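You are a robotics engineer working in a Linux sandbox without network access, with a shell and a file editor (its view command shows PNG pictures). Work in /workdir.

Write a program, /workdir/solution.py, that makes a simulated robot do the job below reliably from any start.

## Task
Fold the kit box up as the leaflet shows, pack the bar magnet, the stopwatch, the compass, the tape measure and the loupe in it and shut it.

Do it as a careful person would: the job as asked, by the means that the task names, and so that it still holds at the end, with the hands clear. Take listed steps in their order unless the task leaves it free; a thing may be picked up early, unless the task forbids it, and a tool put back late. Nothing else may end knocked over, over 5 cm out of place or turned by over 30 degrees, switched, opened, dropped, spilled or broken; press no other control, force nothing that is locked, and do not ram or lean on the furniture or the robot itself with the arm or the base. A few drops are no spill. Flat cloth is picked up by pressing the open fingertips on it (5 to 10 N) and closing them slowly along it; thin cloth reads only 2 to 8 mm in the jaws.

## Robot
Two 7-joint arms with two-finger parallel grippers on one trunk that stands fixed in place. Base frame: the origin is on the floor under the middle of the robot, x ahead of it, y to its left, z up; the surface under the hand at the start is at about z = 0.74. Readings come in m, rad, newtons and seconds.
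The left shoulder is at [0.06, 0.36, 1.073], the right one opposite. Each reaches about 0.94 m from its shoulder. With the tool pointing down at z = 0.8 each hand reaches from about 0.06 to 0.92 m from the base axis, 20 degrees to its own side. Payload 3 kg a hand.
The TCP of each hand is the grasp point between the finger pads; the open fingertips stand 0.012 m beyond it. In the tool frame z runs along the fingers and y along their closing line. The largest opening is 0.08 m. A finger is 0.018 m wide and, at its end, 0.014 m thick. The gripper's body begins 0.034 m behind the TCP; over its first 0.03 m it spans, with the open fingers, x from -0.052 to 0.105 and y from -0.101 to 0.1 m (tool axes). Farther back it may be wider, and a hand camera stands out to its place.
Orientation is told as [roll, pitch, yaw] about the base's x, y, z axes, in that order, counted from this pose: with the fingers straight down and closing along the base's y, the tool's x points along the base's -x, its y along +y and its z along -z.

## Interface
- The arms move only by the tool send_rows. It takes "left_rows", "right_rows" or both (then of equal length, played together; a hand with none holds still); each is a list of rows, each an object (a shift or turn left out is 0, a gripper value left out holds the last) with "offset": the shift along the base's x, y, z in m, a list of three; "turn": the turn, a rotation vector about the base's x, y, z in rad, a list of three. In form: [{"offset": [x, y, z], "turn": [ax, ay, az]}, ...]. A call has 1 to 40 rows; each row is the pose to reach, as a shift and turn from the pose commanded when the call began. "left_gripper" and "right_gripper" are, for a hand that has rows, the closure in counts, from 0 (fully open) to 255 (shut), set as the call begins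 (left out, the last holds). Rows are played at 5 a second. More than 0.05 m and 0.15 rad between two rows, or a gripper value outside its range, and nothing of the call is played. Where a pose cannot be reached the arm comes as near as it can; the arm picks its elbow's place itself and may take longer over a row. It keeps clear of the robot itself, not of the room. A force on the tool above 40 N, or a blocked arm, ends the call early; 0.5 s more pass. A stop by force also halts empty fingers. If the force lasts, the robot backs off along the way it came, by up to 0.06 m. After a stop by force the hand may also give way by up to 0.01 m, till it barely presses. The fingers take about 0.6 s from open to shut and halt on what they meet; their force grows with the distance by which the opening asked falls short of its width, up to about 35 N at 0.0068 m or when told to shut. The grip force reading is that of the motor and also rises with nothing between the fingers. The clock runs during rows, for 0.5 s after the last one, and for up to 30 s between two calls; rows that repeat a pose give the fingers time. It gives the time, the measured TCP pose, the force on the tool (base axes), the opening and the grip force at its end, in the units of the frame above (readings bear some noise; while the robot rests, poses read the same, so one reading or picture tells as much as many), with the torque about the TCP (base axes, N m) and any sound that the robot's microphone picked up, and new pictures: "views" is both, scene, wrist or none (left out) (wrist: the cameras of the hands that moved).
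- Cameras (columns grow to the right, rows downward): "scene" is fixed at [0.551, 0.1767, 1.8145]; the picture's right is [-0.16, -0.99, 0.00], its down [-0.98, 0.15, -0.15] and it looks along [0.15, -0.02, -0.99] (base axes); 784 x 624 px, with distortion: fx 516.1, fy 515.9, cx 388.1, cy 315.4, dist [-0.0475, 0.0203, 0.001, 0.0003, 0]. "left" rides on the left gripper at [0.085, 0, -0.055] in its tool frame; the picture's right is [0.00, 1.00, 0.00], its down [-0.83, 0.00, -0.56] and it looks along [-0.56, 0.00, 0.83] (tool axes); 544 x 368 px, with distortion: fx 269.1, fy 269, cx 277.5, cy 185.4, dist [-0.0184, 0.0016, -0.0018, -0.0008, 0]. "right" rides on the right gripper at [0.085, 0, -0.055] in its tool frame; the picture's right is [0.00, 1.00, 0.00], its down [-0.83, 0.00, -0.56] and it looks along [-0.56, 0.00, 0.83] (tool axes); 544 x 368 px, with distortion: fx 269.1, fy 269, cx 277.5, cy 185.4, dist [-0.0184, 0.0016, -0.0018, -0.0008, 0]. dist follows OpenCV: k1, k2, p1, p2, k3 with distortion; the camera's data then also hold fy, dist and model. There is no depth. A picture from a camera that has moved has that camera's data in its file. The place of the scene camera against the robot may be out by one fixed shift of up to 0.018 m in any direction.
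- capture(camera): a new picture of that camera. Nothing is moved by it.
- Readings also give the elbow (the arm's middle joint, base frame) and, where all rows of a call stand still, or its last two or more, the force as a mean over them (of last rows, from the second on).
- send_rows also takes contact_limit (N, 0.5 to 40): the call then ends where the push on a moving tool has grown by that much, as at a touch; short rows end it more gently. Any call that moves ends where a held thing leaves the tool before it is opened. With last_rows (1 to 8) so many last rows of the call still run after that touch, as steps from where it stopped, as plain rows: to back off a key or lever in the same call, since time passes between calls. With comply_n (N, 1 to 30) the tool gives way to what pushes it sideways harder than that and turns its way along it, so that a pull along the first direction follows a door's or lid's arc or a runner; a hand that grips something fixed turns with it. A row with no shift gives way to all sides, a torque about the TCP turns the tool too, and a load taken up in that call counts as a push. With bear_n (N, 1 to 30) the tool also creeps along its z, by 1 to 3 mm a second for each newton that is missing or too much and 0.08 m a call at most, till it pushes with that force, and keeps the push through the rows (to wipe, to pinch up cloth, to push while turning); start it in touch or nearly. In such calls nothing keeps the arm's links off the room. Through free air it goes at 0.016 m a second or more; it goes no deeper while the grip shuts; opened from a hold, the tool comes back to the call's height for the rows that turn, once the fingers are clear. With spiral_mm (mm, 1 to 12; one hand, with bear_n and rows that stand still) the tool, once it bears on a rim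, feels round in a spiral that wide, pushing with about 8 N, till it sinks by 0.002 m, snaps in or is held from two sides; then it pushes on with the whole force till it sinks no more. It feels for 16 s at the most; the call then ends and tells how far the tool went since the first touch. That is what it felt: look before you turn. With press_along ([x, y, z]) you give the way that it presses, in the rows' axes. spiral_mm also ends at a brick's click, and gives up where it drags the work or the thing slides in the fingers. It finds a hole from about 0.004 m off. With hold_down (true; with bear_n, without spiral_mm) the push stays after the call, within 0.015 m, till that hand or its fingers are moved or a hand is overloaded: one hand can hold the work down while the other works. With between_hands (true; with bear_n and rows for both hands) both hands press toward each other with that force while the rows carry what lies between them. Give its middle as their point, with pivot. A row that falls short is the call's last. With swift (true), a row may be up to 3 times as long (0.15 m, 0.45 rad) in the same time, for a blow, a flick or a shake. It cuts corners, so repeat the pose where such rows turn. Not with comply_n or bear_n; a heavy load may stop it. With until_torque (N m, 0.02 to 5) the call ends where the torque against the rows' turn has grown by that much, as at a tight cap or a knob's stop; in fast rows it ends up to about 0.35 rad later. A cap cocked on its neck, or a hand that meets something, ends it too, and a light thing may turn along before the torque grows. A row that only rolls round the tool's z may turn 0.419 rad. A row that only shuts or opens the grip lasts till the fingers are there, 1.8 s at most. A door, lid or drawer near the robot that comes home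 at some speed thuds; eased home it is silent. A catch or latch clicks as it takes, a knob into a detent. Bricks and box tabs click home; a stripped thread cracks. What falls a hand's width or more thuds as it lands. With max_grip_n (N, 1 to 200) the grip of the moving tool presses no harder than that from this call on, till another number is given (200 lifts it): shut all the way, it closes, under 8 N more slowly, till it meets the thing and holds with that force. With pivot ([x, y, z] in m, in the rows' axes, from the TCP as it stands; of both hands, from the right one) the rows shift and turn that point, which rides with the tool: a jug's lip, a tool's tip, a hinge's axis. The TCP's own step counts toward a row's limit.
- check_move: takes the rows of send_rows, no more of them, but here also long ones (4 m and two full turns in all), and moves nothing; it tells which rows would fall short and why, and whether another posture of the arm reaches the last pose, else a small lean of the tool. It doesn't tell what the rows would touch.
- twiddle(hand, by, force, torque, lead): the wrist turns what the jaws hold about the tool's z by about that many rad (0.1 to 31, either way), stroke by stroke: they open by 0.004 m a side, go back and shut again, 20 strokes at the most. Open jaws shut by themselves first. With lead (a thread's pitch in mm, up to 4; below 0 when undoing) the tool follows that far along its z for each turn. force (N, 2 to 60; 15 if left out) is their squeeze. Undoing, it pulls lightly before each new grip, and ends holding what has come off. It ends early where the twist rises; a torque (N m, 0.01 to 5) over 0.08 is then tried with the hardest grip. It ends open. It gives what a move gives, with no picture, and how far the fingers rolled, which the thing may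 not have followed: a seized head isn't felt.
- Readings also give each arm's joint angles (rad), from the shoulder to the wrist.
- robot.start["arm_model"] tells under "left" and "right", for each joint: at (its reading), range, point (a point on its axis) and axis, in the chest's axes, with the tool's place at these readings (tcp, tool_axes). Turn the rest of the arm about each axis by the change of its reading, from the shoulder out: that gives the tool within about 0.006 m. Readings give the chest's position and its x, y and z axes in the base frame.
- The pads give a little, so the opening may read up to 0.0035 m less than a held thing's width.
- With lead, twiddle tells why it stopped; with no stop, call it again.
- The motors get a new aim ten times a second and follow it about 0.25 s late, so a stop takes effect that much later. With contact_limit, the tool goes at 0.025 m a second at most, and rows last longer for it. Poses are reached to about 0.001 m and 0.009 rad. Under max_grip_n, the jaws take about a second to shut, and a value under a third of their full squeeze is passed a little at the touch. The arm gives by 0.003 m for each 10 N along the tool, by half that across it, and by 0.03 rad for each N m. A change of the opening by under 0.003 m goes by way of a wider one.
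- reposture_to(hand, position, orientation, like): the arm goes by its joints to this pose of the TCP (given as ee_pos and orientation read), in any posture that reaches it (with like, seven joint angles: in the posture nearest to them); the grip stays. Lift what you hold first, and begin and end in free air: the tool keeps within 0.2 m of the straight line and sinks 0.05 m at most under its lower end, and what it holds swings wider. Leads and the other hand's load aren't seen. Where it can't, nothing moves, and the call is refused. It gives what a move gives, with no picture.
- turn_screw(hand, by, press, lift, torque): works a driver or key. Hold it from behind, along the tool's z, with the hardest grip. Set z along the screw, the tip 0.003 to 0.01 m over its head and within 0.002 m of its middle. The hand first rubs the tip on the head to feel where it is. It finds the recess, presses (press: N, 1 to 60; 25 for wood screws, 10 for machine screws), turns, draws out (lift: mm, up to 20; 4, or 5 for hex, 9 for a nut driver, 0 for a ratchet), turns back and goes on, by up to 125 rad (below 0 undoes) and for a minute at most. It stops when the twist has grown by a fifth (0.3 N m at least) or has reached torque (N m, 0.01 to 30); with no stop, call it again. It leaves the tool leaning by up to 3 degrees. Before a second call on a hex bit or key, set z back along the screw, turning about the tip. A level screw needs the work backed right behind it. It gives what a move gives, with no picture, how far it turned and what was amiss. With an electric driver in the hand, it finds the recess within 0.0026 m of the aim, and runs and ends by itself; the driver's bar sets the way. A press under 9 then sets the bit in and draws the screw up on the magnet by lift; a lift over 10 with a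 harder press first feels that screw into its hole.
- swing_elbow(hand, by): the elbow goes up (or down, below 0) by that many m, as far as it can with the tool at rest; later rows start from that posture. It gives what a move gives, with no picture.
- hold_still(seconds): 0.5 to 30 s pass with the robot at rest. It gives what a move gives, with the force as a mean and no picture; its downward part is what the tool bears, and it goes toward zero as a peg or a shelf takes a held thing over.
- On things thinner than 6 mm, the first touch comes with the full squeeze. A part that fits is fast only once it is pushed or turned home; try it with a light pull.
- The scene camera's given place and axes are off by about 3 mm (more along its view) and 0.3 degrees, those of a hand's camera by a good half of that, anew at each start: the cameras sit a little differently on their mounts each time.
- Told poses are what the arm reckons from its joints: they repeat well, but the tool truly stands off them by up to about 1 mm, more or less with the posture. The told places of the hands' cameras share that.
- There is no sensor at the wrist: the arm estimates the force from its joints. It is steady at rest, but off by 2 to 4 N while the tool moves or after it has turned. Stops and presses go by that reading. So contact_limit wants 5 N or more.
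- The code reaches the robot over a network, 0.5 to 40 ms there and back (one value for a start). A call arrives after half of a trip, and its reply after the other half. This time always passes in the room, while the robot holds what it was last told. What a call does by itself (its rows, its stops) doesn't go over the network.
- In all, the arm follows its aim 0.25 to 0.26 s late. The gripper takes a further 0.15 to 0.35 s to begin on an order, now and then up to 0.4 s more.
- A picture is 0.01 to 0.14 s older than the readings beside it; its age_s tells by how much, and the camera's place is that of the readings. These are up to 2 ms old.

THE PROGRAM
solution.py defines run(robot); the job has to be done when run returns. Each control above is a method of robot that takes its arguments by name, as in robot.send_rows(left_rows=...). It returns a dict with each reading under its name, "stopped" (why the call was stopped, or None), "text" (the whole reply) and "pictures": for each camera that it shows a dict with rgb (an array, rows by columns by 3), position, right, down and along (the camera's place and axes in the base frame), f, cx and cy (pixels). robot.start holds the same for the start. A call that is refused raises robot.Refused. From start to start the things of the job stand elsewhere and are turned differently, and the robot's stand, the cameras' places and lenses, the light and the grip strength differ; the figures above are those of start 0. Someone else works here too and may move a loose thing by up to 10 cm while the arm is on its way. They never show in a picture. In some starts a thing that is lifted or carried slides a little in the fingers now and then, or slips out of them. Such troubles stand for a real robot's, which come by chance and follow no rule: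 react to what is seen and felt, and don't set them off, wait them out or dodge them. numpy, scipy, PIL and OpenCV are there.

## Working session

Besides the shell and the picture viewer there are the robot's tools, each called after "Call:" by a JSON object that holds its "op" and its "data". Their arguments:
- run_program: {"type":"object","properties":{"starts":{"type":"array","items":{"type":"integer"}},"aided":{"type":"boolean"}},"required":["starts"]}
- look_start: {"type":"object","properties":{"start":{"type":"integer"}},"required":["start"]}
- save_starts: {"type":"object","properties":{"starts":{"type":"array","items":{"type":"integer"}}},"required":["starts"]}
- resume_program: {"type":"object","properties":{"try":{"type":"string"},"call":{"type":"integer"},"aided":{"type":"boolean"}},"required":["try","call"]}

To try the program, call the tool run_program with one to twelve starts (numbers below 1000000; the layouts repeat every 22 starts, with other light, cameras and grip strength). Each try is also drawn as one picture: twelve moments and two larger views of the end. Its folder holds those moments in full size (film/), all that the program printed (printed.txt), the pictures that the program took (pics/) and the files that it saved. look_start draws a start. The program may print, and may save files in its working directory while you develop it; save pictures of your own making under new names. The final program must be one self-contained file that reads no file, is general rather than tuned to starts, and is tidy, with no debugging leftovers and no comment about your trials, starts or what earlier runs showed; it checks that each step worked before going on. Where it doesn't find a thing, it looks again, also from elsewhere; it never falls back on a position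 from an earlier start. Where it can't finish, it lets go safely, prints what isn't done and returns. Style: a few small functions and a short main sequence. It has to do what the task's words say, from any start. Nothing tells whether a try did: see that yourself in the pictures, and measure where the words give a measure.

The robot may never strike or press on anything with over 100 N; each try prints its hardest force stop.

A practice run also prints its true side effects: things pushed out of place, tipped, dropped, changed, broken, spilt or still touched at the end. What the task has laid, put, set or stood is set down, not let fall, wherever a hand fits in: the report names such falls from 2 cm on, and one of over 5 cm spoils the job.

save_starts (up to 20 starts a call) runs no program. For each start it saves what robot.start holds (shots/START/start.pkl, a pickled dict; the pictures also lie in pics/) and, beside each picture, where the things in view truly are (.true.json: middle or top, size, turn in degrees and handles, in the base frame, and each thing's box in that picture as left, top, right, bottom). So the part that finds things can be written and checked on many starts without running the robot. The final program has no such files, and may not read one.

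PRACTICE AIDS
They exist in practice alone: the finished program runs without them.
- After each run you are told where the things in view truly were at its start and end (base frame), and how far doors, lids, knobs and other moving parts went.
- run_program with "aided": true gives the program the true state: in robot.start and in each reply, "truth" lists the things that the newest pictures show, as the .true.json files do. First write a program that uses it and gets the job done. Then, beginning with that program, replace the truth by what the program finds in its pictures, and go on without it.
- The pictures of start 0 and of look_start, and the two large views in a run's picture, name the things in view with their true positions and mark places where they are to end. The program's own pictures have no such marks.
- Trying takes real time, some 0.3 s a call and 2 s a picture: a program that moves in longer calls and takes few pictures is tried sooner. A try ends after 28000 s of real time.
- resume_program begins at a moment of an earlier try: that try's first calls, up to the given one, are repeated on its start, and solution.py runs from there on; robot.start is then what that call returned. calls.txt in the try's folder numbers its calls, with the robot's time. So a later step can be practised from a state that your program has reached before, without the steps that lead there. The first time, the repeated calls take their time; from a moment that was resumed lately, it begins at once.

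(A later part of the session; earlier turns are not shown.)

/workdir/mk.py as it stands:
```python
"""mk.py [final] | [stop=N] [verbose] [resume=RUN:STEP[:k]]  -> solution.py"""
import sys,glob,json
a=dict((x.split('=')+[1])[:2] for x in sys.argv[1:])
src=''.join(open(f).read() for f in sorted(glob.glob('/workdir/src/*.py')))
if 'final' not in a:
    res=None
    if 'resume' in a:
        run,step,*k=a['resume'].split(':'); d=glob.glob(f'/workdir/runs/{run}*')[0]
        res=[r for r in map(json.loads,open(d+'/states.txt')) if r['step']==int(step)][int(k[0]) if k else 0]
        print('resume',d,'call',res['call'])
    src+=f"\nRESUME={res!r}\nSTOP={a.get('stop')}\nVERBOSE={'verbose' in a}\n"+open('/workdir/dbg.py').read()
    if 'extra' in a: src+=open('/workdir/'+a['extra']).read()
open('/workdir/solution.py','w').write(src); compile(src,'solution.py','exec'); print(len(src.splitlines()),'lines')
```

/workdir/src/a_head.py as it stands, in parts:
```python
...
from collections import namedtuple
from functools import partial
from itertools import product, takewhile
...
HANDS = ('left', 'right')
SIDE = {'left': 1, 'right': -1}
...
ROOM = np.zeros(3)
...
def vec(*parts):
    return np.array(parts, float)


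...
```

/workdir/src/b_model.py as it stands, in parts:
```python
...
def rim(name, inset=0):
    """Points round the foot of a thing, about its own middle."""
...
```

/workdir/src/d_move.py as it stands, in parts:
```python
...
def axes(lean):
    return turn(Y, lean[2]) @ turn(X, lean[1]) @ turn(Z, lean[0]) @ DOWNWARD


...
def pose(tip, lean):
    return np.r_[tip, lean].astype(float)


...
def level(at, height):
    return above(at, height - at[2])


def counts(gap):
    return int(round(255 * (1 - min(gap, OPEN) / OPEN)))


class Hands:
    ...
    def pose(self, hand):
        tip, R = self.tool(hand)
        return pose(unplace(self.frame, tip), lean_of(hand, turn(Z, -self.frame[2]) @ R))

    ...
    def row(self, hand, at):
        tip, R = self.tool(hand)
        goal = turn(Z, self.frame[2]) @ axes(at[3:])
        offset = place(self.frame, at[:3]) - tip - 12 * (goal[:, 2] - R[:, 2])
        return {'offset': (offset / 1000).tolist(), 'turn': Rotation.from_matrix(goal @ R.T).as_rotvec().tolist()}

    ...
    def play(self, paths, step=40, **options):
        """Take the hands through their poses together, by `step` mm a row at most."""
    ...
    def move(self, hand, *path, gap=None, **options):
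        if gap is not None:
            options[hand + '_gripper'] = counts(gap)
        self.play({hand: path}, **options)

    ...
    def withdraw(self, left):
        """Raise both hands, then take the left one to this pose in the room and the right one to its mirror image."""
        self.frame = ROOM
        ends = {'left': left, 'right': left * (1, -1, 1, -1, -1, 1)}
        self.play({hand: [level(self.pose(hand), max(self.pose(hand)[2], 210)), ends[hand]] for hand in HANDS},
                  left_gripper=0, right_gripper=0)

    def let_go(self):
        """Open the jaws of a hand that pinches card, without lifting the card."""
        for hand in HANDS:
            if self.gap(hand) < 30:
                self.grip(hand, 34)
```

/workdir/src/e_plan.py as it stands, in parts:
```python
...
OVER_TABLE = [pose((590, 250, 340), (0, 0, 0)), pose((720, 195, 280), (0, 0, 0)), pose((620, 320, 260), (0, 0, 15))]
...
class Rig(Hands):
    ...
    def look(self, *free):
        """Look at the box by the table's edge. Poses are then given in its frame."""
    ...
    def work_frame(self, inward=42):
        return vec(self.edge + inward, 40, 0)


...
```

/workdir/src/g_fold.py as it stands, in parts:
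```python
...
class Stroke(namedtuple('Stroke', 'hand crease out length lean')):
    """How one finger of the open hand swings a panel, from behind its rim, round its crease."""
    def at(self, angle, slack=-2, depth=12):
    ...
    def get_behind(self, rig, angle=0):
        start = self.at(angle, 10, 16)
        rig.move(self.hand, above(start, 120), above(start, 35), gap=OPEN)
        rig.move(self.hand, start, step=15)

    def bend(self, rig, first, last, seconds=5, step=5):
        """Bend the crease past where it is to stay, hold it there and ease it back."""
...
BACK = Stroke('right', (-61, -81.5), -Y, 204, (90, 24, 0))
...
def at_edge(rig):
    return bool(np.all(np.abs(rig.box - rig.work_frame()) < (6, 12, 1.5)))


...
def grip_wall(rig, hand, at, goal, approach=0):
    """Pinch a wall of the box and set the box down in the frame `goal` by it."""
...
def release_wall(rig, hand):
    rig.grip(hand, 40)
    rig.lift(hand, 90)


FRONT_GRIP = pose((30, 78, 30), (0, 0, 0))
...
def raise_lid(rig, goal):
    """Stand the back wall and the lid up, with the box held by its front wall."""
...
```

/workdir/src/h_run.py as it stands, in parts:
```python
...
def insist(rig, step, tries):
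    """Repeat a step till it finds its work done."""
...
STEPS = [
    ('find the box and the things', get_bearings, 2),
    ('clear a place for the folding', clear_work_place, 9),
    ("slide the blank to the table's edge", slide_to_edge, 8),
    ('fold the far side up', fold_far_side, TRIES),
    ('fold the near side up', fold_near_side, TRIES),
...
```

```bash
cd /workdir && cat src/g_fold.py src/h_run.py
```

```text
# ---------------------------------------------------------------- folding

class Stroke(namedtuple('Stroke', 'hand crease out length lean')):
    """How one finger of the open hand swings a panel, from behind its rim, round its crease."""

    def at(self, angle, slack=-2, depth=12):
        R = axes(self.lean)
        with_pad = abs(R[:, 1] @ self.out) > 0.5
        push = R[:, int(with_pad)] * -np.sign(R[:, int(with_pad)] @ self.out)
        along = ray(angle, self.out, Z)
        edge = vec(*self.crease, 2.5) + self.length * along + 1.5 * ray(angle - 90, self.out, Z)
        touch = edge + depth * (R[:, 2] if along @ push < 0 else -along) - slack * push
        return pose(touch + (40 * push if with_pad else 47 * R[:, 1] - 9 * push), self.lean)

    def hover(self, rig, angle=0):
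        rig.move(self.hand, above(self.at(angle, 10, 16), 120), gap=OPEN)

    def get_behind(self, rig, angle=0):
        start = self.at(angle, 10, 16)
        rig.move(self.hand, above(start, 120), above(start, 35), gap=OPEN)
        rig.move(self.hand, start, step=15)

    def bend(self, rig, first, last, seconds=5, step=5):
        """Bend the crease past where it is to stay, hold it there and ease it back."""
        rig.move(self.hand, *(self.at(angle) for angle in np.arange(first, last + 1, 5)), step=step)
        rig.wait(seconds)
        rest = last / 2 - 5
        rig.move(self.hand, *(self.at(angle, 3) for angle in np.arange(last - 5, rest, -10)),
                 self.at(rest, 6), self.at(rest, 8, -15), step=2 * step)
        rig.lift(self.hand, 60)


FAR_SIDE = Stroke('left', (86.6, 35), X, 51.6, (-90, -10, 22))
NEAR_SIDE = Stroke('left', (-86.6, 35), -X, 51.6, (-90, -10, -20))
FRONT = Stroke('left', (-71, 81.5), Y, 106, (0, -20, 0))
BACK = Stroke('right', (-61, -81.5), -Y, 204, (90, 24, 0))
FAR_WING = Stroke('right', (82, -250), X, 42, (90, 14, 22))
NEAR_WING = Stroke('right', (-82, -250), -X, 42, (90, 14, -20))
FLAP = Stroke('right', (-61, -285.6), -Y, 43.4, (90, 24, 0))
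ON_FLOOR = pose((0, -102, 0), (0, 0, 4))
ON_FRONT = pose((0, 163, 0), (-90, -10, 0))
ON_LID = pose((5, -176, 0), (90, -36, 0))


def hold_down(rig, hand, at, force=22, gap=OPEN):
    rig.move(hand, level(at, 110), gap=gap)
    rig.press(hand, at, force)


def measure(rig, tolerance, expected):
    """Whether these creases are folded about as far as expected."""
    rig.folds.update(expected)
    rig.look(*expected)
    rig.folds.update({name: min(rig.folds[name], angle + 3) for name, angle in expected.items()})
    return all(rig.folds[name] > angle - tolerance for name, angle in expected.items())


def at_edge(rig):
    return bool(np.all(np.abs(rig.box - rig.work_frame()) < (6, 12, 1.5)))


def slide_to_edge(rig):
    """Slide the blank under two fingertips till its near side overhangs the table's edge."""
    rig.look()
    if at_edge(rig):
        return True
    hold_down(rig, 'right', ON_FLOOR - (0, 0, 0, 0, 0, 12), 15)
    held = rig.pose('right')
    rig.frame = rig.work_frame()
    rig.bear('right', 15, held, step=7)
    rig.lift('right', 40)
    rig.box = rig.frame
    return False


def rock(rig, hand, pivot, angle, force):
    start = rig.pose(hand)
    rig.bear(hand, force, *(pose(pivot + turn(Y, a) @ (start[:3] - pivot), start[3:] + (0, 0, a))
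                            for a in np.linspace(0, angle, 11)))


def seesaw(rig, holder, at, stroke):
    """Rock the blank over the table's edge, so that the stroke's finger gets under a panel on its far side."""
    pivot = vec(rig.edge_at(at[1]), at[1], 0)
    stroke.hover(rig)
    hold_down(rig, holder, pose(pivot + 24 * X, at[3:]), 12)
    rock(rig, holder, pivot, -9.5, 12)
    closing = axes(stroke.lean)[:, 1]
    under = [pose(vec(*stroke.crease, z) + (stroke.length + out) * X - 40 * closing * np.sign(closing[0]), stroke.lean)
             for out, z in ((9, 40), (9, 6), (-11, 6))]
    rig.move(stroke.hand, under[0])
    rig.move(stroke.hand, *under[1:], step=8)
    rock(rig, holder, pivot, 10.5, 22)


def fold_far_side(rig):
    if rig.folds.get('far side', 0) < 25:
        insist(rig, slide_to_edge, 6) if not at_edge(rig) else None
        seesaw(rig, 'right', pose((0, -55, 0), (90, 16, 0)), FAR_SIDE)
        FAR_SIDE.bend(rig, 20, 80, seconds=0.5)
        rig.lift('right', 70)
        rig.folds['far side'] = 38
    hold_down(rig, 'right', ON_FLOOR)
    FAR_SIDE.get_behind(rig, rig.folds['far side'] - 5)
    FAR_SIDE.bend(rig, rig.folds['far side'], 135)
    return measure(rig, 12, {'far side': 77})


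def fold_near_side(rig):
    hold_down(rig, 'right', ON_FLOOR)
    NEAR_SIDE.get_behind(rig, rig.folds.get('near side', 0) * 0.8)
    NEAR_SIDE.bend(rig, 0, 140)
    return measure(rig, 12, {'near side': 76})


def fold_ear(rig, hand, sx, sy):
    """Swing an ear in with a finger's corner, then pinch it against its side so that it stays square."""
    def corner(angle):
        lean = (-90 * sy, -8 * sy, sx * np.interp(angle, (25, 70), (18, 0)))
        touch = vec(sx * 91, sy * 78.3, 20) + 1.5 * ray(angle, sx * X, sy * Y) + 47 * ray(angle + 90, sx * X, sy * Y)
        return pose(touch + axes(lean) @ (9, -28 * sx * sy, 0), lean)

    def beside(x, y, z=24):
        return pose((sx * x, sy * y, z), (-90 * sy, -8 * sy, 0))

    rig.move(hand, level(corner(-18), 100), gap=56)
    rig.move(hand, corner(-18), step=25)
    rig.move(hand, *map(corner, [*range(-10, 101, 10), 100, 100, 100, 100]), step=7)
    rig.move(hand, beside(30, 108), beside(45, 130), beside(84, 130), step=20)
    rig.move(hand, beside(84, 70), beside(78, 50), step=7)
    rig.grip(hand, 19)
    rig.wait(4)
    rig.grip(hand, 56)
    rig.move(hand, beside(84, 70), beside(84, 92), beside(84, 92, 100), step=15)


def fold_ears(rig, which):
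    hand, holder, at, sy = ('left', 'right', ON_FLOOR, 1) if which == 'front' else ('right', 'left', ON_FRONT, -1)
    ears = {f'near {which} ear': -1, f'far {which} ear': 1}
    hold_down(rig, holder, at, 24)
    for name, sx in ears.items():
        if rig.folds.get(name, 0) < 65:
            fold_ear(rig, hand, sx, sy)
    return measure(rig, 25, dict.fromkeys(ears, 90))


def grip_wall(rig, hand, at, goal, approach=0):
    """Pinch a wall of the box and set the box down in the frame `goal` by it."""
    rig.move(hand, level(at + approach, 100), gap=46)
    rig.move(hand, at + approach, at, step=20)
    if not 1 < rig.grip(hand, 0) < 14:
        raise Trouble('the grip on the wall missed')
    rig.box = rig.frame = goal
    rig.move(hand, at, step=8)


def release_wall(rig, hand):
    rig.grip(hand, 40)
    rig.lift(hand, 90)


FRONT_GRIP = pose((30, 78, 30), (0, 0, 0))


def fold_front(rig):
    """Raise the front wall, roll its inner wall over the ears and press the tabs into their slots."""
    def hook(y, z, roll=20):
        return pose(vec(40, y, z) + 27 * axes((0, -roll, 0))[:, 1], (0, -roll, 0))

    def arc(y, z, radius, angles):
        return [hook(*(vec(y, z, 0) + radius * ray(angle))[:2]) for angle in angles]

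    grip_wall(rig, 'right', pose((-86.6, -45, 28), (90, 20, 0)), rig.work_frame(), vec(-5, 0, 0, 0, 0, 0))
    if rig.folds.get('front', 0) < 25:
        FRONT.get_behind(rig)
        FRONT.bend(rig, 0, 80, seconds=1, step=10)
    rig.move('left', hook(192, 140), hook(192, 52), gap=40)
    rig.move('left', *arc(81.5, 2.5, 92, range(30, 91, 10)), step=10)
    rig.move('left', *arc(77, 55, 39, range(100, 171, 10)), step=4)
    release_wall(rig, 'right')
    rig.move('left', hook(39, 45, 14), hook(40, 33, 6), hook(41, 22, 0), step=4)
    for z in (17, 16, 13):
        rig.move('left', *[pose((40, 70, z), (0, 0, 0))] * 4, gap=26, step=4)
        rig.move('left', *[pose((40, 77, z), (0, 0, 0))] * 8, gap=0, step=4)
        if rig.gap('left') < 11:
            break
    pinched = rig.gap('left') < 11
    rig.grip('left', 30)
    rig.lift('left', 70)
    if pinched:
        rig.grip('left', 0)
        rig.move('left', pose((30, 77, 62), (0, 0, 0)), step=10)
        rig.feel('left', pose((30, 77, 50), (0, 0, 0)))
        for force in (12, 12, 28, 28):
            rig.bear('left', force)
        rig.lift('left', 40)
    rig.folds.update(top=90, inner=90)
    return measure(rig, 12, dict.fromkeys(('front', 'far side', 'near side'), 89)) and pinched and rig.clicks > 0


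def raise_lid(rig, goal):
    """Stand the back wall and the lid up, with the box held by its front wall."""
    stroke = BACK._replace(length=BACK.length + 43.4 * (rig.folds.get('flap', 0) < 45))
    angle = rig.folds.get('back', 0) + 0.75 * rig.folds.get('lid', 0)
    grip_wall(rig, 'left', FRONT_GRIP, goal)
    stroke.get_behind(rig, angle)
    return stroke, angle


def crease_back(rig):
    """Crease the back wall upright, then lay it and the lid down again to have them flat for their own creases."""
    stroke, angle = raise_lid(rig, rig.work_frame())
    stroke.bend(rig, angle, 90, seconds=0.5, step=12)
    flat = pose((0, -190, 0), (0, 0, 0))
    rig.move('right', level(rig.pose('right'), 250), pose((0, -150, 250), (0, 0, 0)), pose((0, -150, 170), (0, 0, 0)))
    rig.move('right', level(flat, 34), step=12)
    rig.press('right', flat, 15)
    rig.wait(5)
    rig.lift('right', 90)
    release_wall(rig, 'left')
    rig.folds.update(back=10)
    rig.look('back', 'lid')
    return rig.folds['back'] < 25


def set_box(rig, goal):
    grip_wall(rig, 'left', FRONT_GRIP, goal)
    release_wall(rig, 'left')


def reach_lid(rig):
    """Take the left hand over the box to the lid, with the box by the edge and the right hand out of its way."""
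    if not at_edge(rig):
        set_box(rig, rig.work_frame())
    FAR_WING.hover(rig)
    rig.move('left', pose((0, -60, 160), ON_LID[3:]))


def fold_far_wing(rig):
    reach_lid(rig)
    angle = rig.folds.get('far wing', 0)
    if angle < 30:
        seesaw(rig, 'left', ON_LID, FAR_WING)
    else:
        hold_down(rig, 'left', ON_LID - (20, 0, 0, 0, 0, 0), gap=50)
        FAR_WING.get_behind(rig, angle - 10)
    FAR_WING.bend(rig, max(angle, 25), 145)
    return measure(rig, 10, {'far wing': 84})


def fold_near_wing_and_flap(rig):
    reach_lid(rig)
    hold_down(rig, 'left', ON_LID, 25, gap=50)
    for name, stroke, last in (('near wing', NEAR_WING, 145), ('flap', FLAP, 135)):
        angle = rig.folds.get(name, 0)
        if angle < last / 2:
            rig.move('right', level(rig.pose('right'), 120))
            stroke.get_behind(rig, angle * 0.8)
            stroke.bend(rig, angle, last)
    return measure(rig, 10, {'near wing': 83, 'flap': 77})


def bring_inward(rig):
    """Set the box wholly on the table for packing."""
    set_box(rig, rig.work_frame(110))
    rig.look('back')
    return rig.box[0] > rig.edge + 95


def stand_lid(rig):
    rig.look('back')
    stroke, angle = raise_lid(rig, rig.box)
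    stroke.bend(rig, angle, 95, seconds=2, step=12)
    release_wall(rig, 'left')
    rig.folds.update(back=45, lid=3)
    rig.look('back', 'lid')
    return rig.folds['back'] > 30


def on_lid(angle, back=90):
    """The right hand with its front finger on the lid and its rear finger behind the back wall."""
    lean = (0, 32, 0)
    R = axes(lean)
    crease = vec(0, -81.5, 2.5) + 51.3 * ray(back, -Y, Z) + 1.5 * ray(angle - 90, -Y, Z)
    if angle < 58:
        return pose(crease + 152.8 * ray(angle, -Y, Z) + R @ (0, -54, 16), lean)
    if angle < 148:
        return pose(crease + np.interp(angle, (58, 80, 112, 148), (137, 130, 130, 91)) * ray(angle, -Y, Z) - 54 * R[:, 1], lean)
    y, slope = 80 * R[1, 1] - 83.5, np.radians(180 - angle)
    return pose(vec(0, y, 53.8 + (y + 81.5) * np.tan(slope) + 1.5 / np.cos(slope)) - 40 * R[:, 1], lean)


def on_flap(y, z):
    lean = (-90, -35, 0)
    return pose(vec(0, y, z) + 9 * axes(lean)[:, 0], lean)


def shut_lid(rig):
    """Swing the lid over with the right hand while the left one guides the flap in behind the front wall."""
    start = on_lid(30, 30) - (0, 20, 0, 0, 0, 0)
    rig.play({'left': [on_flap(260, 130)] * 2, 'right': [above(start, 150), start]})
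    rig.move('right', *(on_lid(angle, angle) for angle in range(30, 91, 5)), step=20)
    rig.move('right', *map(on_lid, [*range(93, 153, 3), 152]), step=10)
    rig.move('left', on_flap(110, 110), on_flap(82, 108), step=20)
    rig.move('left', on_flap(72, 104), on_flap(58, 97), step=3)
    rig.play({'left': [on_flap(64, 70)], 'right': [on_lid(165)]}, step=3)
    rig.play({'left': [on_flap(67, 70)], 'right': [on_lid(168)]}, step=1.5)
    rig.move('left', on_flap(76, 72), on_flap(130, 90), step=10)
    rig.move('right', on_lid(180), step=1.5)
    rig.wait(6)
    rig.move('right', *(rig.pose('right') + (0, -y, z, 0, 0, 0) for y, z in ((4, 4), (20, 40), (60, 120))), step=8)
    rig.wait(5)
    return measure(rig, 8, {'back': 88, 'lid': 91})


# ---------------------------------------------------------------- the job

def insist(rig, step, tries):
    """Repeat a step till it finds its work done."""
    for _ in range(tries):
        try:
            if step(rig):
                return
        except Trouble as trouble:
            print(trouble)
            rig.let_go()
            rig.look()
    raise Trouble(f'it did not work in {tries} tries')


STEPS = [
    ('find the box and the things', get_bearings, 2),
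    ('clear a place for the folding', clear_work_place, 9),
    ("slide the blank to the table's edge", slide_to_edge, 8),
    ('fold the far side up', fold_far_side, TRIES),
    ('fold the near side up', fold_near_side, TRIES),
    ('fold the front ears in', partial(fold_ears, which='front'), TRIES),
    ('fold the back ears in', partial(fold_ears, which='back'), TRIES),
    ('fold the front wall over the ears', fold_front, TRIES),
    ('crease the back wall', crease_back, TRIES),
    ('fold the far wing in', fold_far_wing, TRIES),
    ('fold the near wing and the flap in', fold_near_wing_and_flap, TRIES),
    ('set the box wholly on the table', bring_inward, TRIES),
    *((f'pack the {name}', partial(pack, name=name), 8) for name in THINGS),
    ('stand the lid up', stand_lid, TRIES),
    ('shut the lid', shut_lid, TRIES)]


def run(robot):
    rig = Rig(robot)
    for done, (what, step, tries) in enumerate(STEPS):
        try:
            insist(rig, step, tries)
        except (Trouble, robot.Refused) as trouble:
            print(f'Could not {what}: {trouble}.')
            print('Not done:', '; '.join(what for what, *_ in STEPS[done:]))
            return
    print('The box is folded, packed and shut.')
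```

```bash
cd /workdir; ls runs | tail -5; cut -c1-200 runs/037_start109/printed.txt | grep -v '^     [0-9]' | head -60
```

```text
035_start106
035_start107
035_start108
036_start109
037_start109
== 7 fold the front wall over the ears (call 175, t=0)
  see 207 fit 0.91 box [553.   45.5  -0.3] err [ 3.   2.5 -0.3] tilt 0 fro=94 FS=89 NS=102 | true FS=88 NFE=90 FFE=90 fro=90 top=74 inn=105
== 7 fold the front wall over the ears (call 207, t=423)
   ! 225 send_rows ['heard: click, click']
  see 233 fit 0.92 box [563.5  41.5  -0.6] err [ 1.5  2.5 -0.6] tilt 0 fro=94 FS=89 NS=100 | true NFE=90 FFE=90 FBE=89 fro=89 top=88 inn=91
== 8 crease the back wall (call 233, t=474)
  see 256 fit 0.88 box [561.  42.   0.] err [2. 3. 0.] tilt 0 bac=-4 lid=8 | true NFE=90 FFE=90 FBE=89 fro=89 top=87 inn=92 fla=1
== 9 fold the far wing in (call 256, t=528)
  see 275 fit 0.87 box [563.   41.   -0.6] err [ 3.   2.  -0.6] tilt 0 FW=84 | true FS=89 NFE=90 FFE=90 fro=89 top=87 inn=92 FW=86 fla=1
== 10 fold the near wing and the flap in (call 275, t=579)
   ! 285 send_rows ['right hand out of reach, approached as far as the arm can: row 25 (row 25: the arm would meet the other arm; short by 0.005 m and 0.0 rad)']
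a pose is out of reach
   ! 286 send_rows ['left hand out of reach, approached as far as the arm can: row 1 (row 1: the arm would meet the other arm; short by 0.029 m and 0.0 rad)', 'stopped in row 2 (left hand): the force 
Could not fold the near wing and the flap in: stopped in row 2 (left hand): the force on the tool passed its limit at 40 N (the readings are from after the stop); the commanded pose is now the measure
Not done: fold the near wing and the flap in; set the box wholly on the table
END t 607.0
```

```bash
cd /workdir && cut -c1-200 runs/037_start109/printed.txt | sed -n '/== 10/,$p'; sed -n '272,300p' runs/037_start109/calls.txt | cut -c1-200
```

```text
== 10 fold the near wing and the flap in (call 275, t=579)
     276 r [ 654.9 -208.5  128.6] F[ 1.5 -3.   2.3] g79.5
     277 l [562.3 -12.1 168.7] F[-1.5  3.1  0.5] g80.0
     278 l [ 566.1 -127.1  121.1] F[-0.7  1.7  0.6] g49.9
     279 l [ 566.4 -128.1   22.7] F[-1.1  2.1  0.6] g49.9
     280 l [ 566.7 -128.5   18.6] F[ 0.4 -1.2  1.1] g49.9
     281 l [ 567.3 -128.9   18.3] F[-4.1  2.4 25.9] g49.9
     282 r [ 654.1 -208.6  130.2] F[ 0.9 -2.1  2.2] g79.5
     283 r [ 466.5 -207.2   42.7] F[ 1.6 -3.   4. ] g79.5
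     284 r [ 465.7 -206.9    7.7] F[ 2.4 -3.4  3. ] g79.5
   ! 285 send_rows ['right hand out of reach, approached as far as the arm can: row 25 (row 25: the arm would meet the other arm; short by 0.005 m and 0.0 rad)']
     285 r [ 516.6 -210.2   57.2] F[-3.2 -1.1  2.7] g80.0
a pose is out of reach
   ! 286 send_rows ['left hand out of reach, approached as far as the arm can: row 1 (row 1: the arm would meet the other arm; short by 0.029 m and 0.0 rad)', 'stopped in row 2 (left hand): the force 
     286 l [ 572.  -128.8   19. ] F[-0.7 -0.3 -0.3] g75.5 | r [ 518.  -212.    84.8] F[ 2.1 -2.6  2.6] g79.5
Could not fold the near wing and the flap in: stopped in row 2 (left hand): the force on the tool passed its limit at 40 N (the readings are from after the stop); the commanded pose is now the measure
Not done: fold the near wing and the flap in; set the box wholly on the table
END t 607.0
272 578.4 s send_rows
273 579.4 s hold_still
274 579.5 s capture
275 579.5 s capture
276 583.2 s send_rows
277 587.8 s send_rows
278 589.1 s send_rows
279 590.4 s send_rows
280 593.0 s send_rows
281 594.5 s send_rows
282 595.2 s send_rows
283 598.0 s send_rows
284 599.3 s send_rows
285 605.9 s send_rows
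286 607.0 s send_rows
```

```bash
cd /workdir && ls runs/037_start109 runs/037_start109/film runs/037_start109/pics; cat kin.py; cat sheet.py; grep -n "def wings" -A45 st.py
```

```text
runs/037_start109:
calls.txt
film
film.png
pics
printed.txt
solution.py
states.txt

runs/037_start109/film:
00_0s.png
01_28s.png
02_52s.png
03_86s.png
04_114s.png
05_142s.png
06_180s.png
07_230s.png
08_286s.png
09_405s.png
10_502s.png
11_607s.png

runs/037_start109/pics:
213_right.json
213_right.png
247_left.json
247_left.png
248_right.json
248_right.png
275_left.json
275_left.png
276_right.json
276_right.png
301_left.json
301_left.png
302_right.json
302_right.png
321_left.json
321_left.png
322_right.json
322_right.png
"""offline Panda model (world frame, m)"""
import numpy as np, pickle
from scipy.spatial.transform import Rotation as Rot
from scipy.optimize import least_squares
AM=pickle.load(open('/workdir/shots/0/start.pkl','rb'))['arm_model']
CH=np.array([0,0,1.073])
def rodr(a,t):
    Kx=np.array([[0,-a[2],a[1]],[a[2],0,-a[0]],[-a[1],a[0],0]])
    return np.eye(3)+np.sin(t)*Kx+(1-np.cos(t))*Kx@Kx
def fk(h,q):
    m=AM[h]; R=np.eye(3); t=np.zeros(3); pts=[]; axs=[]
    for i in range(7):
        a=np.array(m['axis'][i]); a/=np.linalg.norm(a); p=np.array(m['point'][i])
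        pts.append(R@p+t+CH); axs.append(R@a)
        Ri=rodr(a,q[i]-m['at'][i]); t=t+R@(p-Ri@p); R=R@Ri
    return R@np.array(m['tcp'])+t+CH, R@np.array(m['tool_axes']).T, np.array(pts), np.array(axs)
def ik(h,p,R,q0=None,w=0.003):
    m=AM[h]; lo,hi=np.array(m['range']).T
    q0=np.array(m['at'] if q0 is None else q0)
    def f(q):
        P,Q,_,_=fk(h,q)
        return np.r_[(P-p)*10,Rot.from_matrix(Q@R.T).as_rotvec(),w*(q-q0)]
    r=least_squares(f,np.clip(q0,lo+1e-3,hi-1e-3),bounds=(lo,hi))
    return r.x,np.linalg.norm(r.fun[:3])*100,np.degrees(np.linalg.norm(r.fun[3:6]))
import sys,glob,cv2,numpy as np
"""sheet.py run pattern1 pattern2 ... -> tmp/s.png ; pattern may end with @x0,y0,x1,y1"""
run=glob.glob(f'/workdir/runs/{sys.argv[1]}*')[0]
ims=[]
for p in sys.argv[2:]:
    crop=None
    if '@' in p: p,c=p.split('@'); crop=[int(v) for v in c.split(',')]
    for f in sorted(glob.glob(f'{run}/pics/{p}*.png')+glob.glob(f'{run}/film/{p}*.png')):
        im=cv2.imread(f)
        if crop: im=im[crop[1]:crop[3],crop[0]:crop[2]]
        s=min(480/im.shape[1],340/im.shape[0]); im=cv2.resize(im,None,fx=s,fy=s,interpolation=cv2.INTER_CUBIC if s>1 else cv2.INTER_AREA)
        c=np.zeros((340,480,3),np.uint8); c[:im.shape[0],:im.shape[1]]=im
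        cv2.putText(c,f.split('/')[-1][:-4],(4,16),0,0.55,(0,255,255),2); ims.append(c)
n=min(3,len(ims)) if len(ims)!=4 else 2
while len(ims)%n: ims.append(ims[0]*0)
cv2.imwrite('/workdir/tmp/s.png',np.vstack([np.hstack(ims[i:i+n]) for i in range(0,len(ims),n)]))
124:def wings(g,top=145):
125-    e=(EDGE-g.o[0])*1000; yh=-172; ys=-250
126-    Rf=tool(90,rx=14,ry=22); Rn=tool(90,rx=14,ry=-20); H=V(82,ys,2.5)
127-    g.move(right=(pad(H,X,42,0,Rf,off=12)[0]+(0,0,130),Rf),right_gripper=0)
128-    g.move(left=(V(e+24,-60,150),RHOLD),left_gripper=0); g.move(left=(V(e+24,yh,90),RHOLD),say='over')
129-    press(g,'left',((e+24,yh,0),RHOLD),12,z0=13)
130-    piv=V(e,yh,0); rock(g,'left',piv,-10,12,say='rock'); g.truth()
131-    c=Rf[:,1]*-np.sign(Rf[0,1])
132-    g.move(right=[(V(132,ys,40)+40*c,Rf),(V(132,ys,6)+40*c,Rf),(V(112,ys,6)+40*c,Rf)],step=8,say='under')
133-    rock(g,'left',piv,11,22,say='back'); g.truth()
134-    sweep(g,'right',H,X,42,Rf,25,top,say='far'); g.truth(('right',))
135-    g.r.hold_still(seconds=5)
136-    sweep(g,'right',H,X,42,Rf,top-5,75,off=3,step=10); lift(g,'right',70)
137-    lift(g,'left',12); g.truth(('scene','right'),True)
138-    g.move(left=[(V(5,yh,22),RHOLD)]*3,left_gripper=counts(50))
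139-    press(g,'left',((5,yh,0),RHOLD),25,z0=13,hold_down=True)
140-    H=V(-82,ys,2.5); p,R=pad(H,-X,42,0,Rn,off=8,s=16)
141-    g.move(right=[(V(20,ys-40,110),tool(90,rx=14)),(V(p[0],p[1],110),R)])
142-    g.move(right=[(p+(0,0,30),R),(p,R)],step=15,say='near under')
143-    sweep(g,'right',H,-X,42,Rn,0,top,say='near'); g.truth(('right',))
144-    g.r.hold_still(seconds=5)
145-    sweep(g,'right',H,-X,42,Rn,top-5,75,off=3,step=10); lift(g,'right',70); g.truth(('scene','right'),True)
146-def side_face(H,out,L,phi,R,finger,gap=80,s=12,off=0,up=V(0,0,1)):
147-    """flank of one finger (the one towards `finger`) on the outside of a panel"""
148-    ph=np.radians(phi); u=out*np.cos(ph)+up*np.sin(ph); n=out*np.sin(ph)-up*np.cos(ph)
149-    d=-R[:,2]; c=R[:,0]*-np.sign(R[:,0]@out)
150-    e=H+L*u+1.5*n-s*(d if u@c<0 else u)
151-    return (e-c*(9+off)-R[:,1]*np.sign(R[:,1]@finger)*(gap/2+7),R)
152-RFL=tool(90,rx=24)
153-def flap(g,top=140):
154-    H=V(-61,-285.6,2.5); P=lambda a,**k: side_face(H,-Y,43.4,a,RFL,X,**k)
155-    p,R=P(0,off=8,s=16)
156-    g.move(right=[(V(p[0],-270,110),R),(V(p[0],p[1],90),R)])
157-    g.move(right=[(p+(0,0,30),R),(p,R)],step=15,say='flap under')
158-    g.move(right=[P(a,off=-2) for a in range(0,top+1,5)],step=5,say='flap'); g.truth(('right',))
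159-    g.r.hold_still(seconds=5)
160-    g.move(right=[P(a,off=4) for a in range(top-5,59,-10)],step=10); lift(g,'right',40); lift(g,'left',70); g.truth(('scene','right'),True)
161-def grip_front(g,x=30):
162-    R=tool(0)
163-    g.move(left=[(V(x,-20,130),tool(45,rx=-15)),(V(x,78,100),R)],left_gripper=counts(40))
164-    g.move(left=[(V(x,78,30),R)],step=25)
165-    g.move(left=[(V(x,78,30),R)]*3,left_gripper=255,say='front held')
166-def raise_lid(g):
167-    H=V(-66,-81.5,2.5); P=lambda a,**k: side_face(H,-Y,205,a,RFL,X,**k)
168-    p,R=P(0,off=16,s=20)
169-    g.move(right=[(V(p[0],p[1],70),R),(p,R)],step=20,say='lid under')
```

```bash
cd /workdir && python3 - <<'E'
import re
def sub(f,a,b,n=1):
    s=open(f).read(); assert s.count(a)>=1,(f,a); open(f,'w').write(s.replace(a,b) if n==0 else s.replace(a,b,n))
sub('src/d_move.py','''        """Raise both hands, then take the left one to this pose in the room and the right one to its mirror image."""
        self.frame = ROOM
        ends = {'left': left, 'right': left * (1, -1, 1, -1, -1, 1)}
        self.play({hand: [level(self.pose(hand), max(self.pose(hand)[2], 210)), ends[hand]] for hand in HANDS},
                  left_gripper=0, right_gripper=0)
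''','''        """Draw both hands back, the left one to this pose in the room and the right one to its mirror image."""
        self.frame = ROOM
        ends = {'left': left, 'right': left * (1, -1, 1, -1, -1, 1)}
        self.play({hand: [backed(self.pose(hand), max(210 - self.pose(hand)[2], 0)), ends[hand]] for hand in HANDS},
                  left_gripper=0, right_gripper=0)
''')
sub('src/d_move.py','''def counts(gap):''','''def backed(at, length):
    """The pose that lies this far back along the fingers."""
    return pose(at[:3] - length * axes(at[3:])[:, 2], at[3:])


def counts(gap):''')
sub('src/g_fold.py',"NEAR_WING = Stroke('right', (-82, -250), -X, 42, (90, 14, -20))","NEAR_WING = Stroke('right', (-82, -254), -X, 42, (90, 24, -20))")
sub('src/g_fold.py','''def raise_lid(rig, goal):
    """Stand the back wall and the lid up, with the box held by its front wall."""
    stroke = BACK._replace(length=BACK.length + 43.4 * (rig.folds.get('flap', 0) < 45))
    angle = rig.folds.get('back', 0) + 0.75 * rig.folds.get('lid', 0)
    grip_wall(rig, 'left', FRONT_GRIP, goal)
    stroke.get_behind(rig, angle)
    return stroke, angle
''','''def raise_lid(rig, last, seconds):
    """Hold the box by its front wall at the table's edge, and bend the back wall up by the lid's rim."""
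    stroke = BACK._replace(length=BACK.length + 43.4 * (rig.folds.get('flap', 0) < 45))
    angle = rig.folds.get('back', 0) + 0.75 * rig.folds.get('lid', 0)
    grip_wall(rig, 'left', FRONT_GRIP, rig.work_frame())
    stroke.get_behind(rig, max(angle - 5, 0))
    stroke.bend(rig, max(angle, 0), last, seconds, step=12)
''')
sub('src/g_fold.py','''    stroke, angle = raise_lid(rig, rig.work_frame())
    stroke.bend(rig, angle, 90, seconds=0.5, step=12)
''','''    raise_lid(rig, 90, seconds=0.5)
''')
sub('src/g_fold.py','''    rig.look('back')
    stroke, angle = raise_lid(rig, rig.box)
    stroke.bend(rig, angle, 95, seconds=2, step=12)
    release_wall(rig, 'left')
    rig.folds.update(back=45, lid=3)
    rig.look('back', 'lid')
    return rig.folds['back'] > 30
''','''    rig.look('back')
    raise_lid(rig, 90, seconds=1)
    rig.box = rig.frame = rig.work_frame(110)
    rig.move('left', FRONT_GRIP, step=8)
    release_wall(rig, 'left')
    rig.folds.update(back=40, lid=3)
    rig.look('back', 'lid')
    return rig.folds['back'] > 30
''')
sub('src/g_fold.py','''    if rig.folds.get('far side', 0) < 25:
        insist(rig, slide_to_edge, 6) if not at_edge(rig) else None
''','''    if rig.folds.get('far side', 0) < 25:
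        if not at_edge(rig):
            insist(rig, slide_to_edge, 6)
''')
sub('src/h_run.py','''    """Repeat a step till it finds its work done."""
    for _ in range(tries):
        try:
            if step(rig):
                return
        except Trouble as trouble:
            print(trouble)
            rig.let_go()
            rig.look()
    raise''','''    """Repeat a step till it finds its work done."""
    upset = False
    for _ in range(tries):
        try:
            if upset and rig.box is not None:
                rig.let_go()
                rig.look()
            upset = False
            if step(rig):
                return
        except Trouble as trouble:
            print(trouble)
            upset = True
    raise''')
sub('src/h_run.py','''            print('Not done:', '; '.join(what for what, *_ in STEPS[done:]))
            return
''','''            print('Not done:', '; '.join(what for what, *_ in STEPS[done:]))
            with suppress(Trouble, robot.Refused):
                rig.let_go()
                rig.withdraw(OVER_TABLE[0])
            return
''')
sub('src/a_head.py','from functools import partial','from contextlib import suppress\nfrom functools import partial')
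E
cat > tmp/probe.py <<'E'

_bend=Stroke.bend
def _probe(self,rig,first,last,*a,**k):
    res=[]
    for d in (0,4,8,12,16,24):
        rows=[rig.row(self.hand,self.at(an)+vec(0,-d*SIDE[self.hand],0,0,0,0)) for an in np.arange(first,last+1,5)]
        t=rig.robot.r.check_move(**{self.hand+'_rows':rows})['text']; rig.robot.n+=1
        res.append((d,t.count('meet')))
    print('  margin',self.crease,res)
    return _bend(self,rig,first,last,*a,**k)
Stroke.bend=_probe
E
python3 mk.py resume=037:9 extra=tmp/probe.py
```

```text
resume /workdir/runs/037_start109 call 256
1185 lines
```

Call:
{"op": "resume_program", "data": {"try": "037_start109", "call": 256, "aided": true}}

```text
start 109: the program ran to its end; ended at 914 s after 222 calls; force stops 1, the hardest at 44 N; side effects: none; picture: runs/038_start109/film.png
truly, at the start (base frame, m): kit box middle [0.716, 0.028, 0.741], turned -177.0 degrees; bar magnet middle [0.724, 0.341, 0.748], turned -102.0 degrees; kit box inside top [0.716, 0.026, 0.743], turned -177.0 degrees; stopwatch middle [0.928, -0.306, 0.748], turned -134.0 degrees; compass middle [0.584, 0.251, 0.748], turned -62.0 degrees; tape measure middle [0.836, 0.289, 0.749], turned -85.0 degrees; loupe middle [0.619, -0.338, 0.751], turned -105.0 degrees; kit box right front ear middle [0.598, 0.129, 0.741], turned to -0.0 degrees (shut 90.0, open 0.0); kit box inner wall middle [0.707, 0.192, 0.741], turned to -0.0 degrees (shut 90.0, open 0.0); kit box wall top middle [0.709, 0.164, 0.741], turned to -0.0 degrees (shut 90.0, open 0.0); kit box front wall middle [0.71, 0.135, 0.741], turned to -0.0 degrees (shut 90.0, open 0.0); kit box right lid wing middle [0.625, -0.19, 0.741], turned to 0.0 degrees (shut 90.0, open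 0.0); kit box right side middle [0.604, 0.022, 0.741], turned to 0.0 degrees (shut 90.0, open 0.0); kit box right back ear middle [0.609, -0.085, 0.741], turned to 0.0 degrees (shut 90.0, open 0.0); kit box left front ear middle [0.822, 0.141, 0.741], turned to -0.0 degrees (shut 90.0, open 0.0); kit box lid middle [0.726, -0.181, 0.741], turned to 0.0 degrees (shut 90.0, open 0.0)
truly, at the end (base frame, m): kit box middle [0.561, 0.042, 0.741], turned -179.0 degrees; bar magnet middle [0.514, 0.004, 0.751], turned -58.0 degrees; kit box inside top [0.561, 0.04, 0.743], turned -179.0 degrees; stopwatch middle [0.574, 0.035, 0.751], turned -102.0 degrees; compass middle [0.616, 0.065, 0.751], turned -15.0 degrees; tape measure middle [0.529, 0.08, 0.752], turned -114.0 degrees; loupe middle [0.602, -0.011, 0.754], turned -88.0 degrees; kit box left back ear middle [0.621, -0.036, 0.768], turned to 88.8 degrees (shut 90.0, open 0.0); kit box left lid wing middle [0.648, -0.169, 0.762], turned to 86.2 degrees (shut 90.0, open 0.0); kit box back wall middle [0.563, -0.065, 0.742], turned to 1.6 degrees (shut 90.0, open 0.0); kit box left side middle [0.648, 0.043, 0.767], turned to 88.9 degrees (shut 90.0, open 0.0); kit box lid middle [0.565, -0.167, 0.742], turned to -2.1 degrees (shut 90.0, open 0.0); kit box right back ear middle [0.504, -0.037, 0.768], turned to 91.8 degrees (shut 90.0, open 0.0); kit box lid flap middle [0.566, -0.252, 0.761], turned to 66.5 degrees (shut 90.0, open 0.0); kit box right lid wing middle [0.481, -0.172, 0.762], turned to 84.5 degrees (shut 90.0, open 0.0); kit box wall top middle [0.56, 0.12, 0.793], turned to 83.1 degrees (shut 90.0, open 0.0)
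truly, parts that move: kit box right front ear turns from 90 (shut) to 0 (open) degrees: -0 at the start, -0 to 113.6 on the way, 89.6 at the end; kit box inner wall turns from 90 (shut) to 0 (open) degrees: -0 at the start, -0 to 108.5 on the way, 96 at the end; kit box wall top turns from 90 (shut) to 0 (open) degrees: -0 at the start, -0.2 to 91.5 on the way, 83.1 at the end; kit box front wall turns from 90 (shut) to 0 (open) degrees: -0 at the start, -0 to 91.4 on the way, 89.5 at the end; kit box right lid wing turns from 90 (shut) to 0 (open) degrees: 0 at the start, 0 to 145.3 on the way, 84.5 at the end; kit box right side turns from 90 (shut) to 0 (open) degrees: 0 at the start, 0 to 92 on the way, 88.9 at the end; kit box right back ear turns from 90 (shut) to 0 (open) degrees: 0 at the start, 0 to 92.2 on the way, 91.8 at the end; kit box left front ear turns from 90 (shut) to 0 (open) degrees: -0 at the start, -0 to 110 on the way, 89.6 at the end
] tilt 0  | true 
  things 425 bar (579,2) e2,-2 stop(632,36) e-4,1 comp(679,65) e1,-1 tape(591,85) e1,5 loup(620,-336) e1,2
== 16 pack the loupe (call 425, t=825)
  see 429 fit 0.75 box [624.   42.    0.9] err [ 2.   0.  -0.1] tilt 0  | true 
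  things 429 bar (578,2) e1,-2 stop(631,37) e-5,2 comp(679,65) e1,-1 tape(591,86) e1,6 loup(620,-336) e1,2
  things 433 loup(620,-336) e1,2
  carry 436 loupe right [ 619.9 -335.4    5.2   73.8   -0.    -0.1] gap 33.8 -> [665.8  -8.3  12.   91.9   0.    0. ] box [ 41. -51.]
== 16 pack the loupe (call 441, t=854)
  see 445 fit 0.70 box [629.5  41.5   2.2] err [2.5 0.5 0.2] tilt 0  | true 
  things 445 bar (583,1) e2,-2 stop(636,36) e-4,1 comp(683,66) e1,-0 tape(595,83) e1,4 loup(674,-15) e5,-5
== 17 stand the lid up (call 445, t=859)
  see 449 fit 0.71 box [628.5  42.    1.8] err [ 1.5  1.  -0.2] tilt 0 bac=-1 | true NFE=90 FFE=90 NBE=92 fro=89 top=85 inn=94 lid=-1 NW=85 FW=86 fla=80
   ! 454 send_rows ['stopped in row 22 (right hand): the force on the tool passed its limit at 44 N (the readings are from after the stop); the commanded pose is now the measured one']
stopped in row 22 (right hand): the force on the tool passed its limit at 44 N (the readings are from after the stop); the commanded pose is now the measured one
  see 459 fit 0.50 box [561.  40.   0.] err [ 0. -2. -1.] tilt 0  | true 
  see 463 fit 0.49 box [561.  40.   0.] err [ 0. -2. -1.] tilt 0  | true 
  see 467 fit 0.72 box [444.5   9.5  37.6] err [-116.5  -32.5   36.6] tilt 0  | true 
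== 17 stand the lid up (call 467, t=895)
  see 471 fit 0.52 box [444.5   9.5  37.6] err [-116.5  -32.5   36.6] tilt 0 bac=-1 | true NFE=90 FFE=90 fro=90 top=83 inn=96 lid=-2 NW=84 FW=86 fla=66
  see 475 fit 0.66 box [ 567.5 -135.   -86.2] err [   6.5 -177.   -87.2] tilt 0 bac=48 | true NFE=90 FFE=90 fro=90 top=83 inn=96 lid=-2 NW=84 FW=86 fla=66
   ! 476 send_rows ['left hand out of reach, approached as far as the arm can: row 13 (row 13: the arm would meet the other arm; short by 0.016 m and 0.052 rad)']
a pose is out of reach
   ! 477 send_rows ['left hand out of reach, approached as far as the arm can: row 1 (row 1: the arm would meet the other arm; short by 0.012 m and 0.0 rad)']
a pose is out of reach
Could not stand the lid up: it did not work in 3 tries.
Not done: stand the lid up; shut the lid
   ! 478 send_rows ['left hand out of reach, approached as far as the arm can: row 1 (row 1: the arm would meet the other arm; short by 0.024 m and 0.0 rad)']
END t 913.9
```

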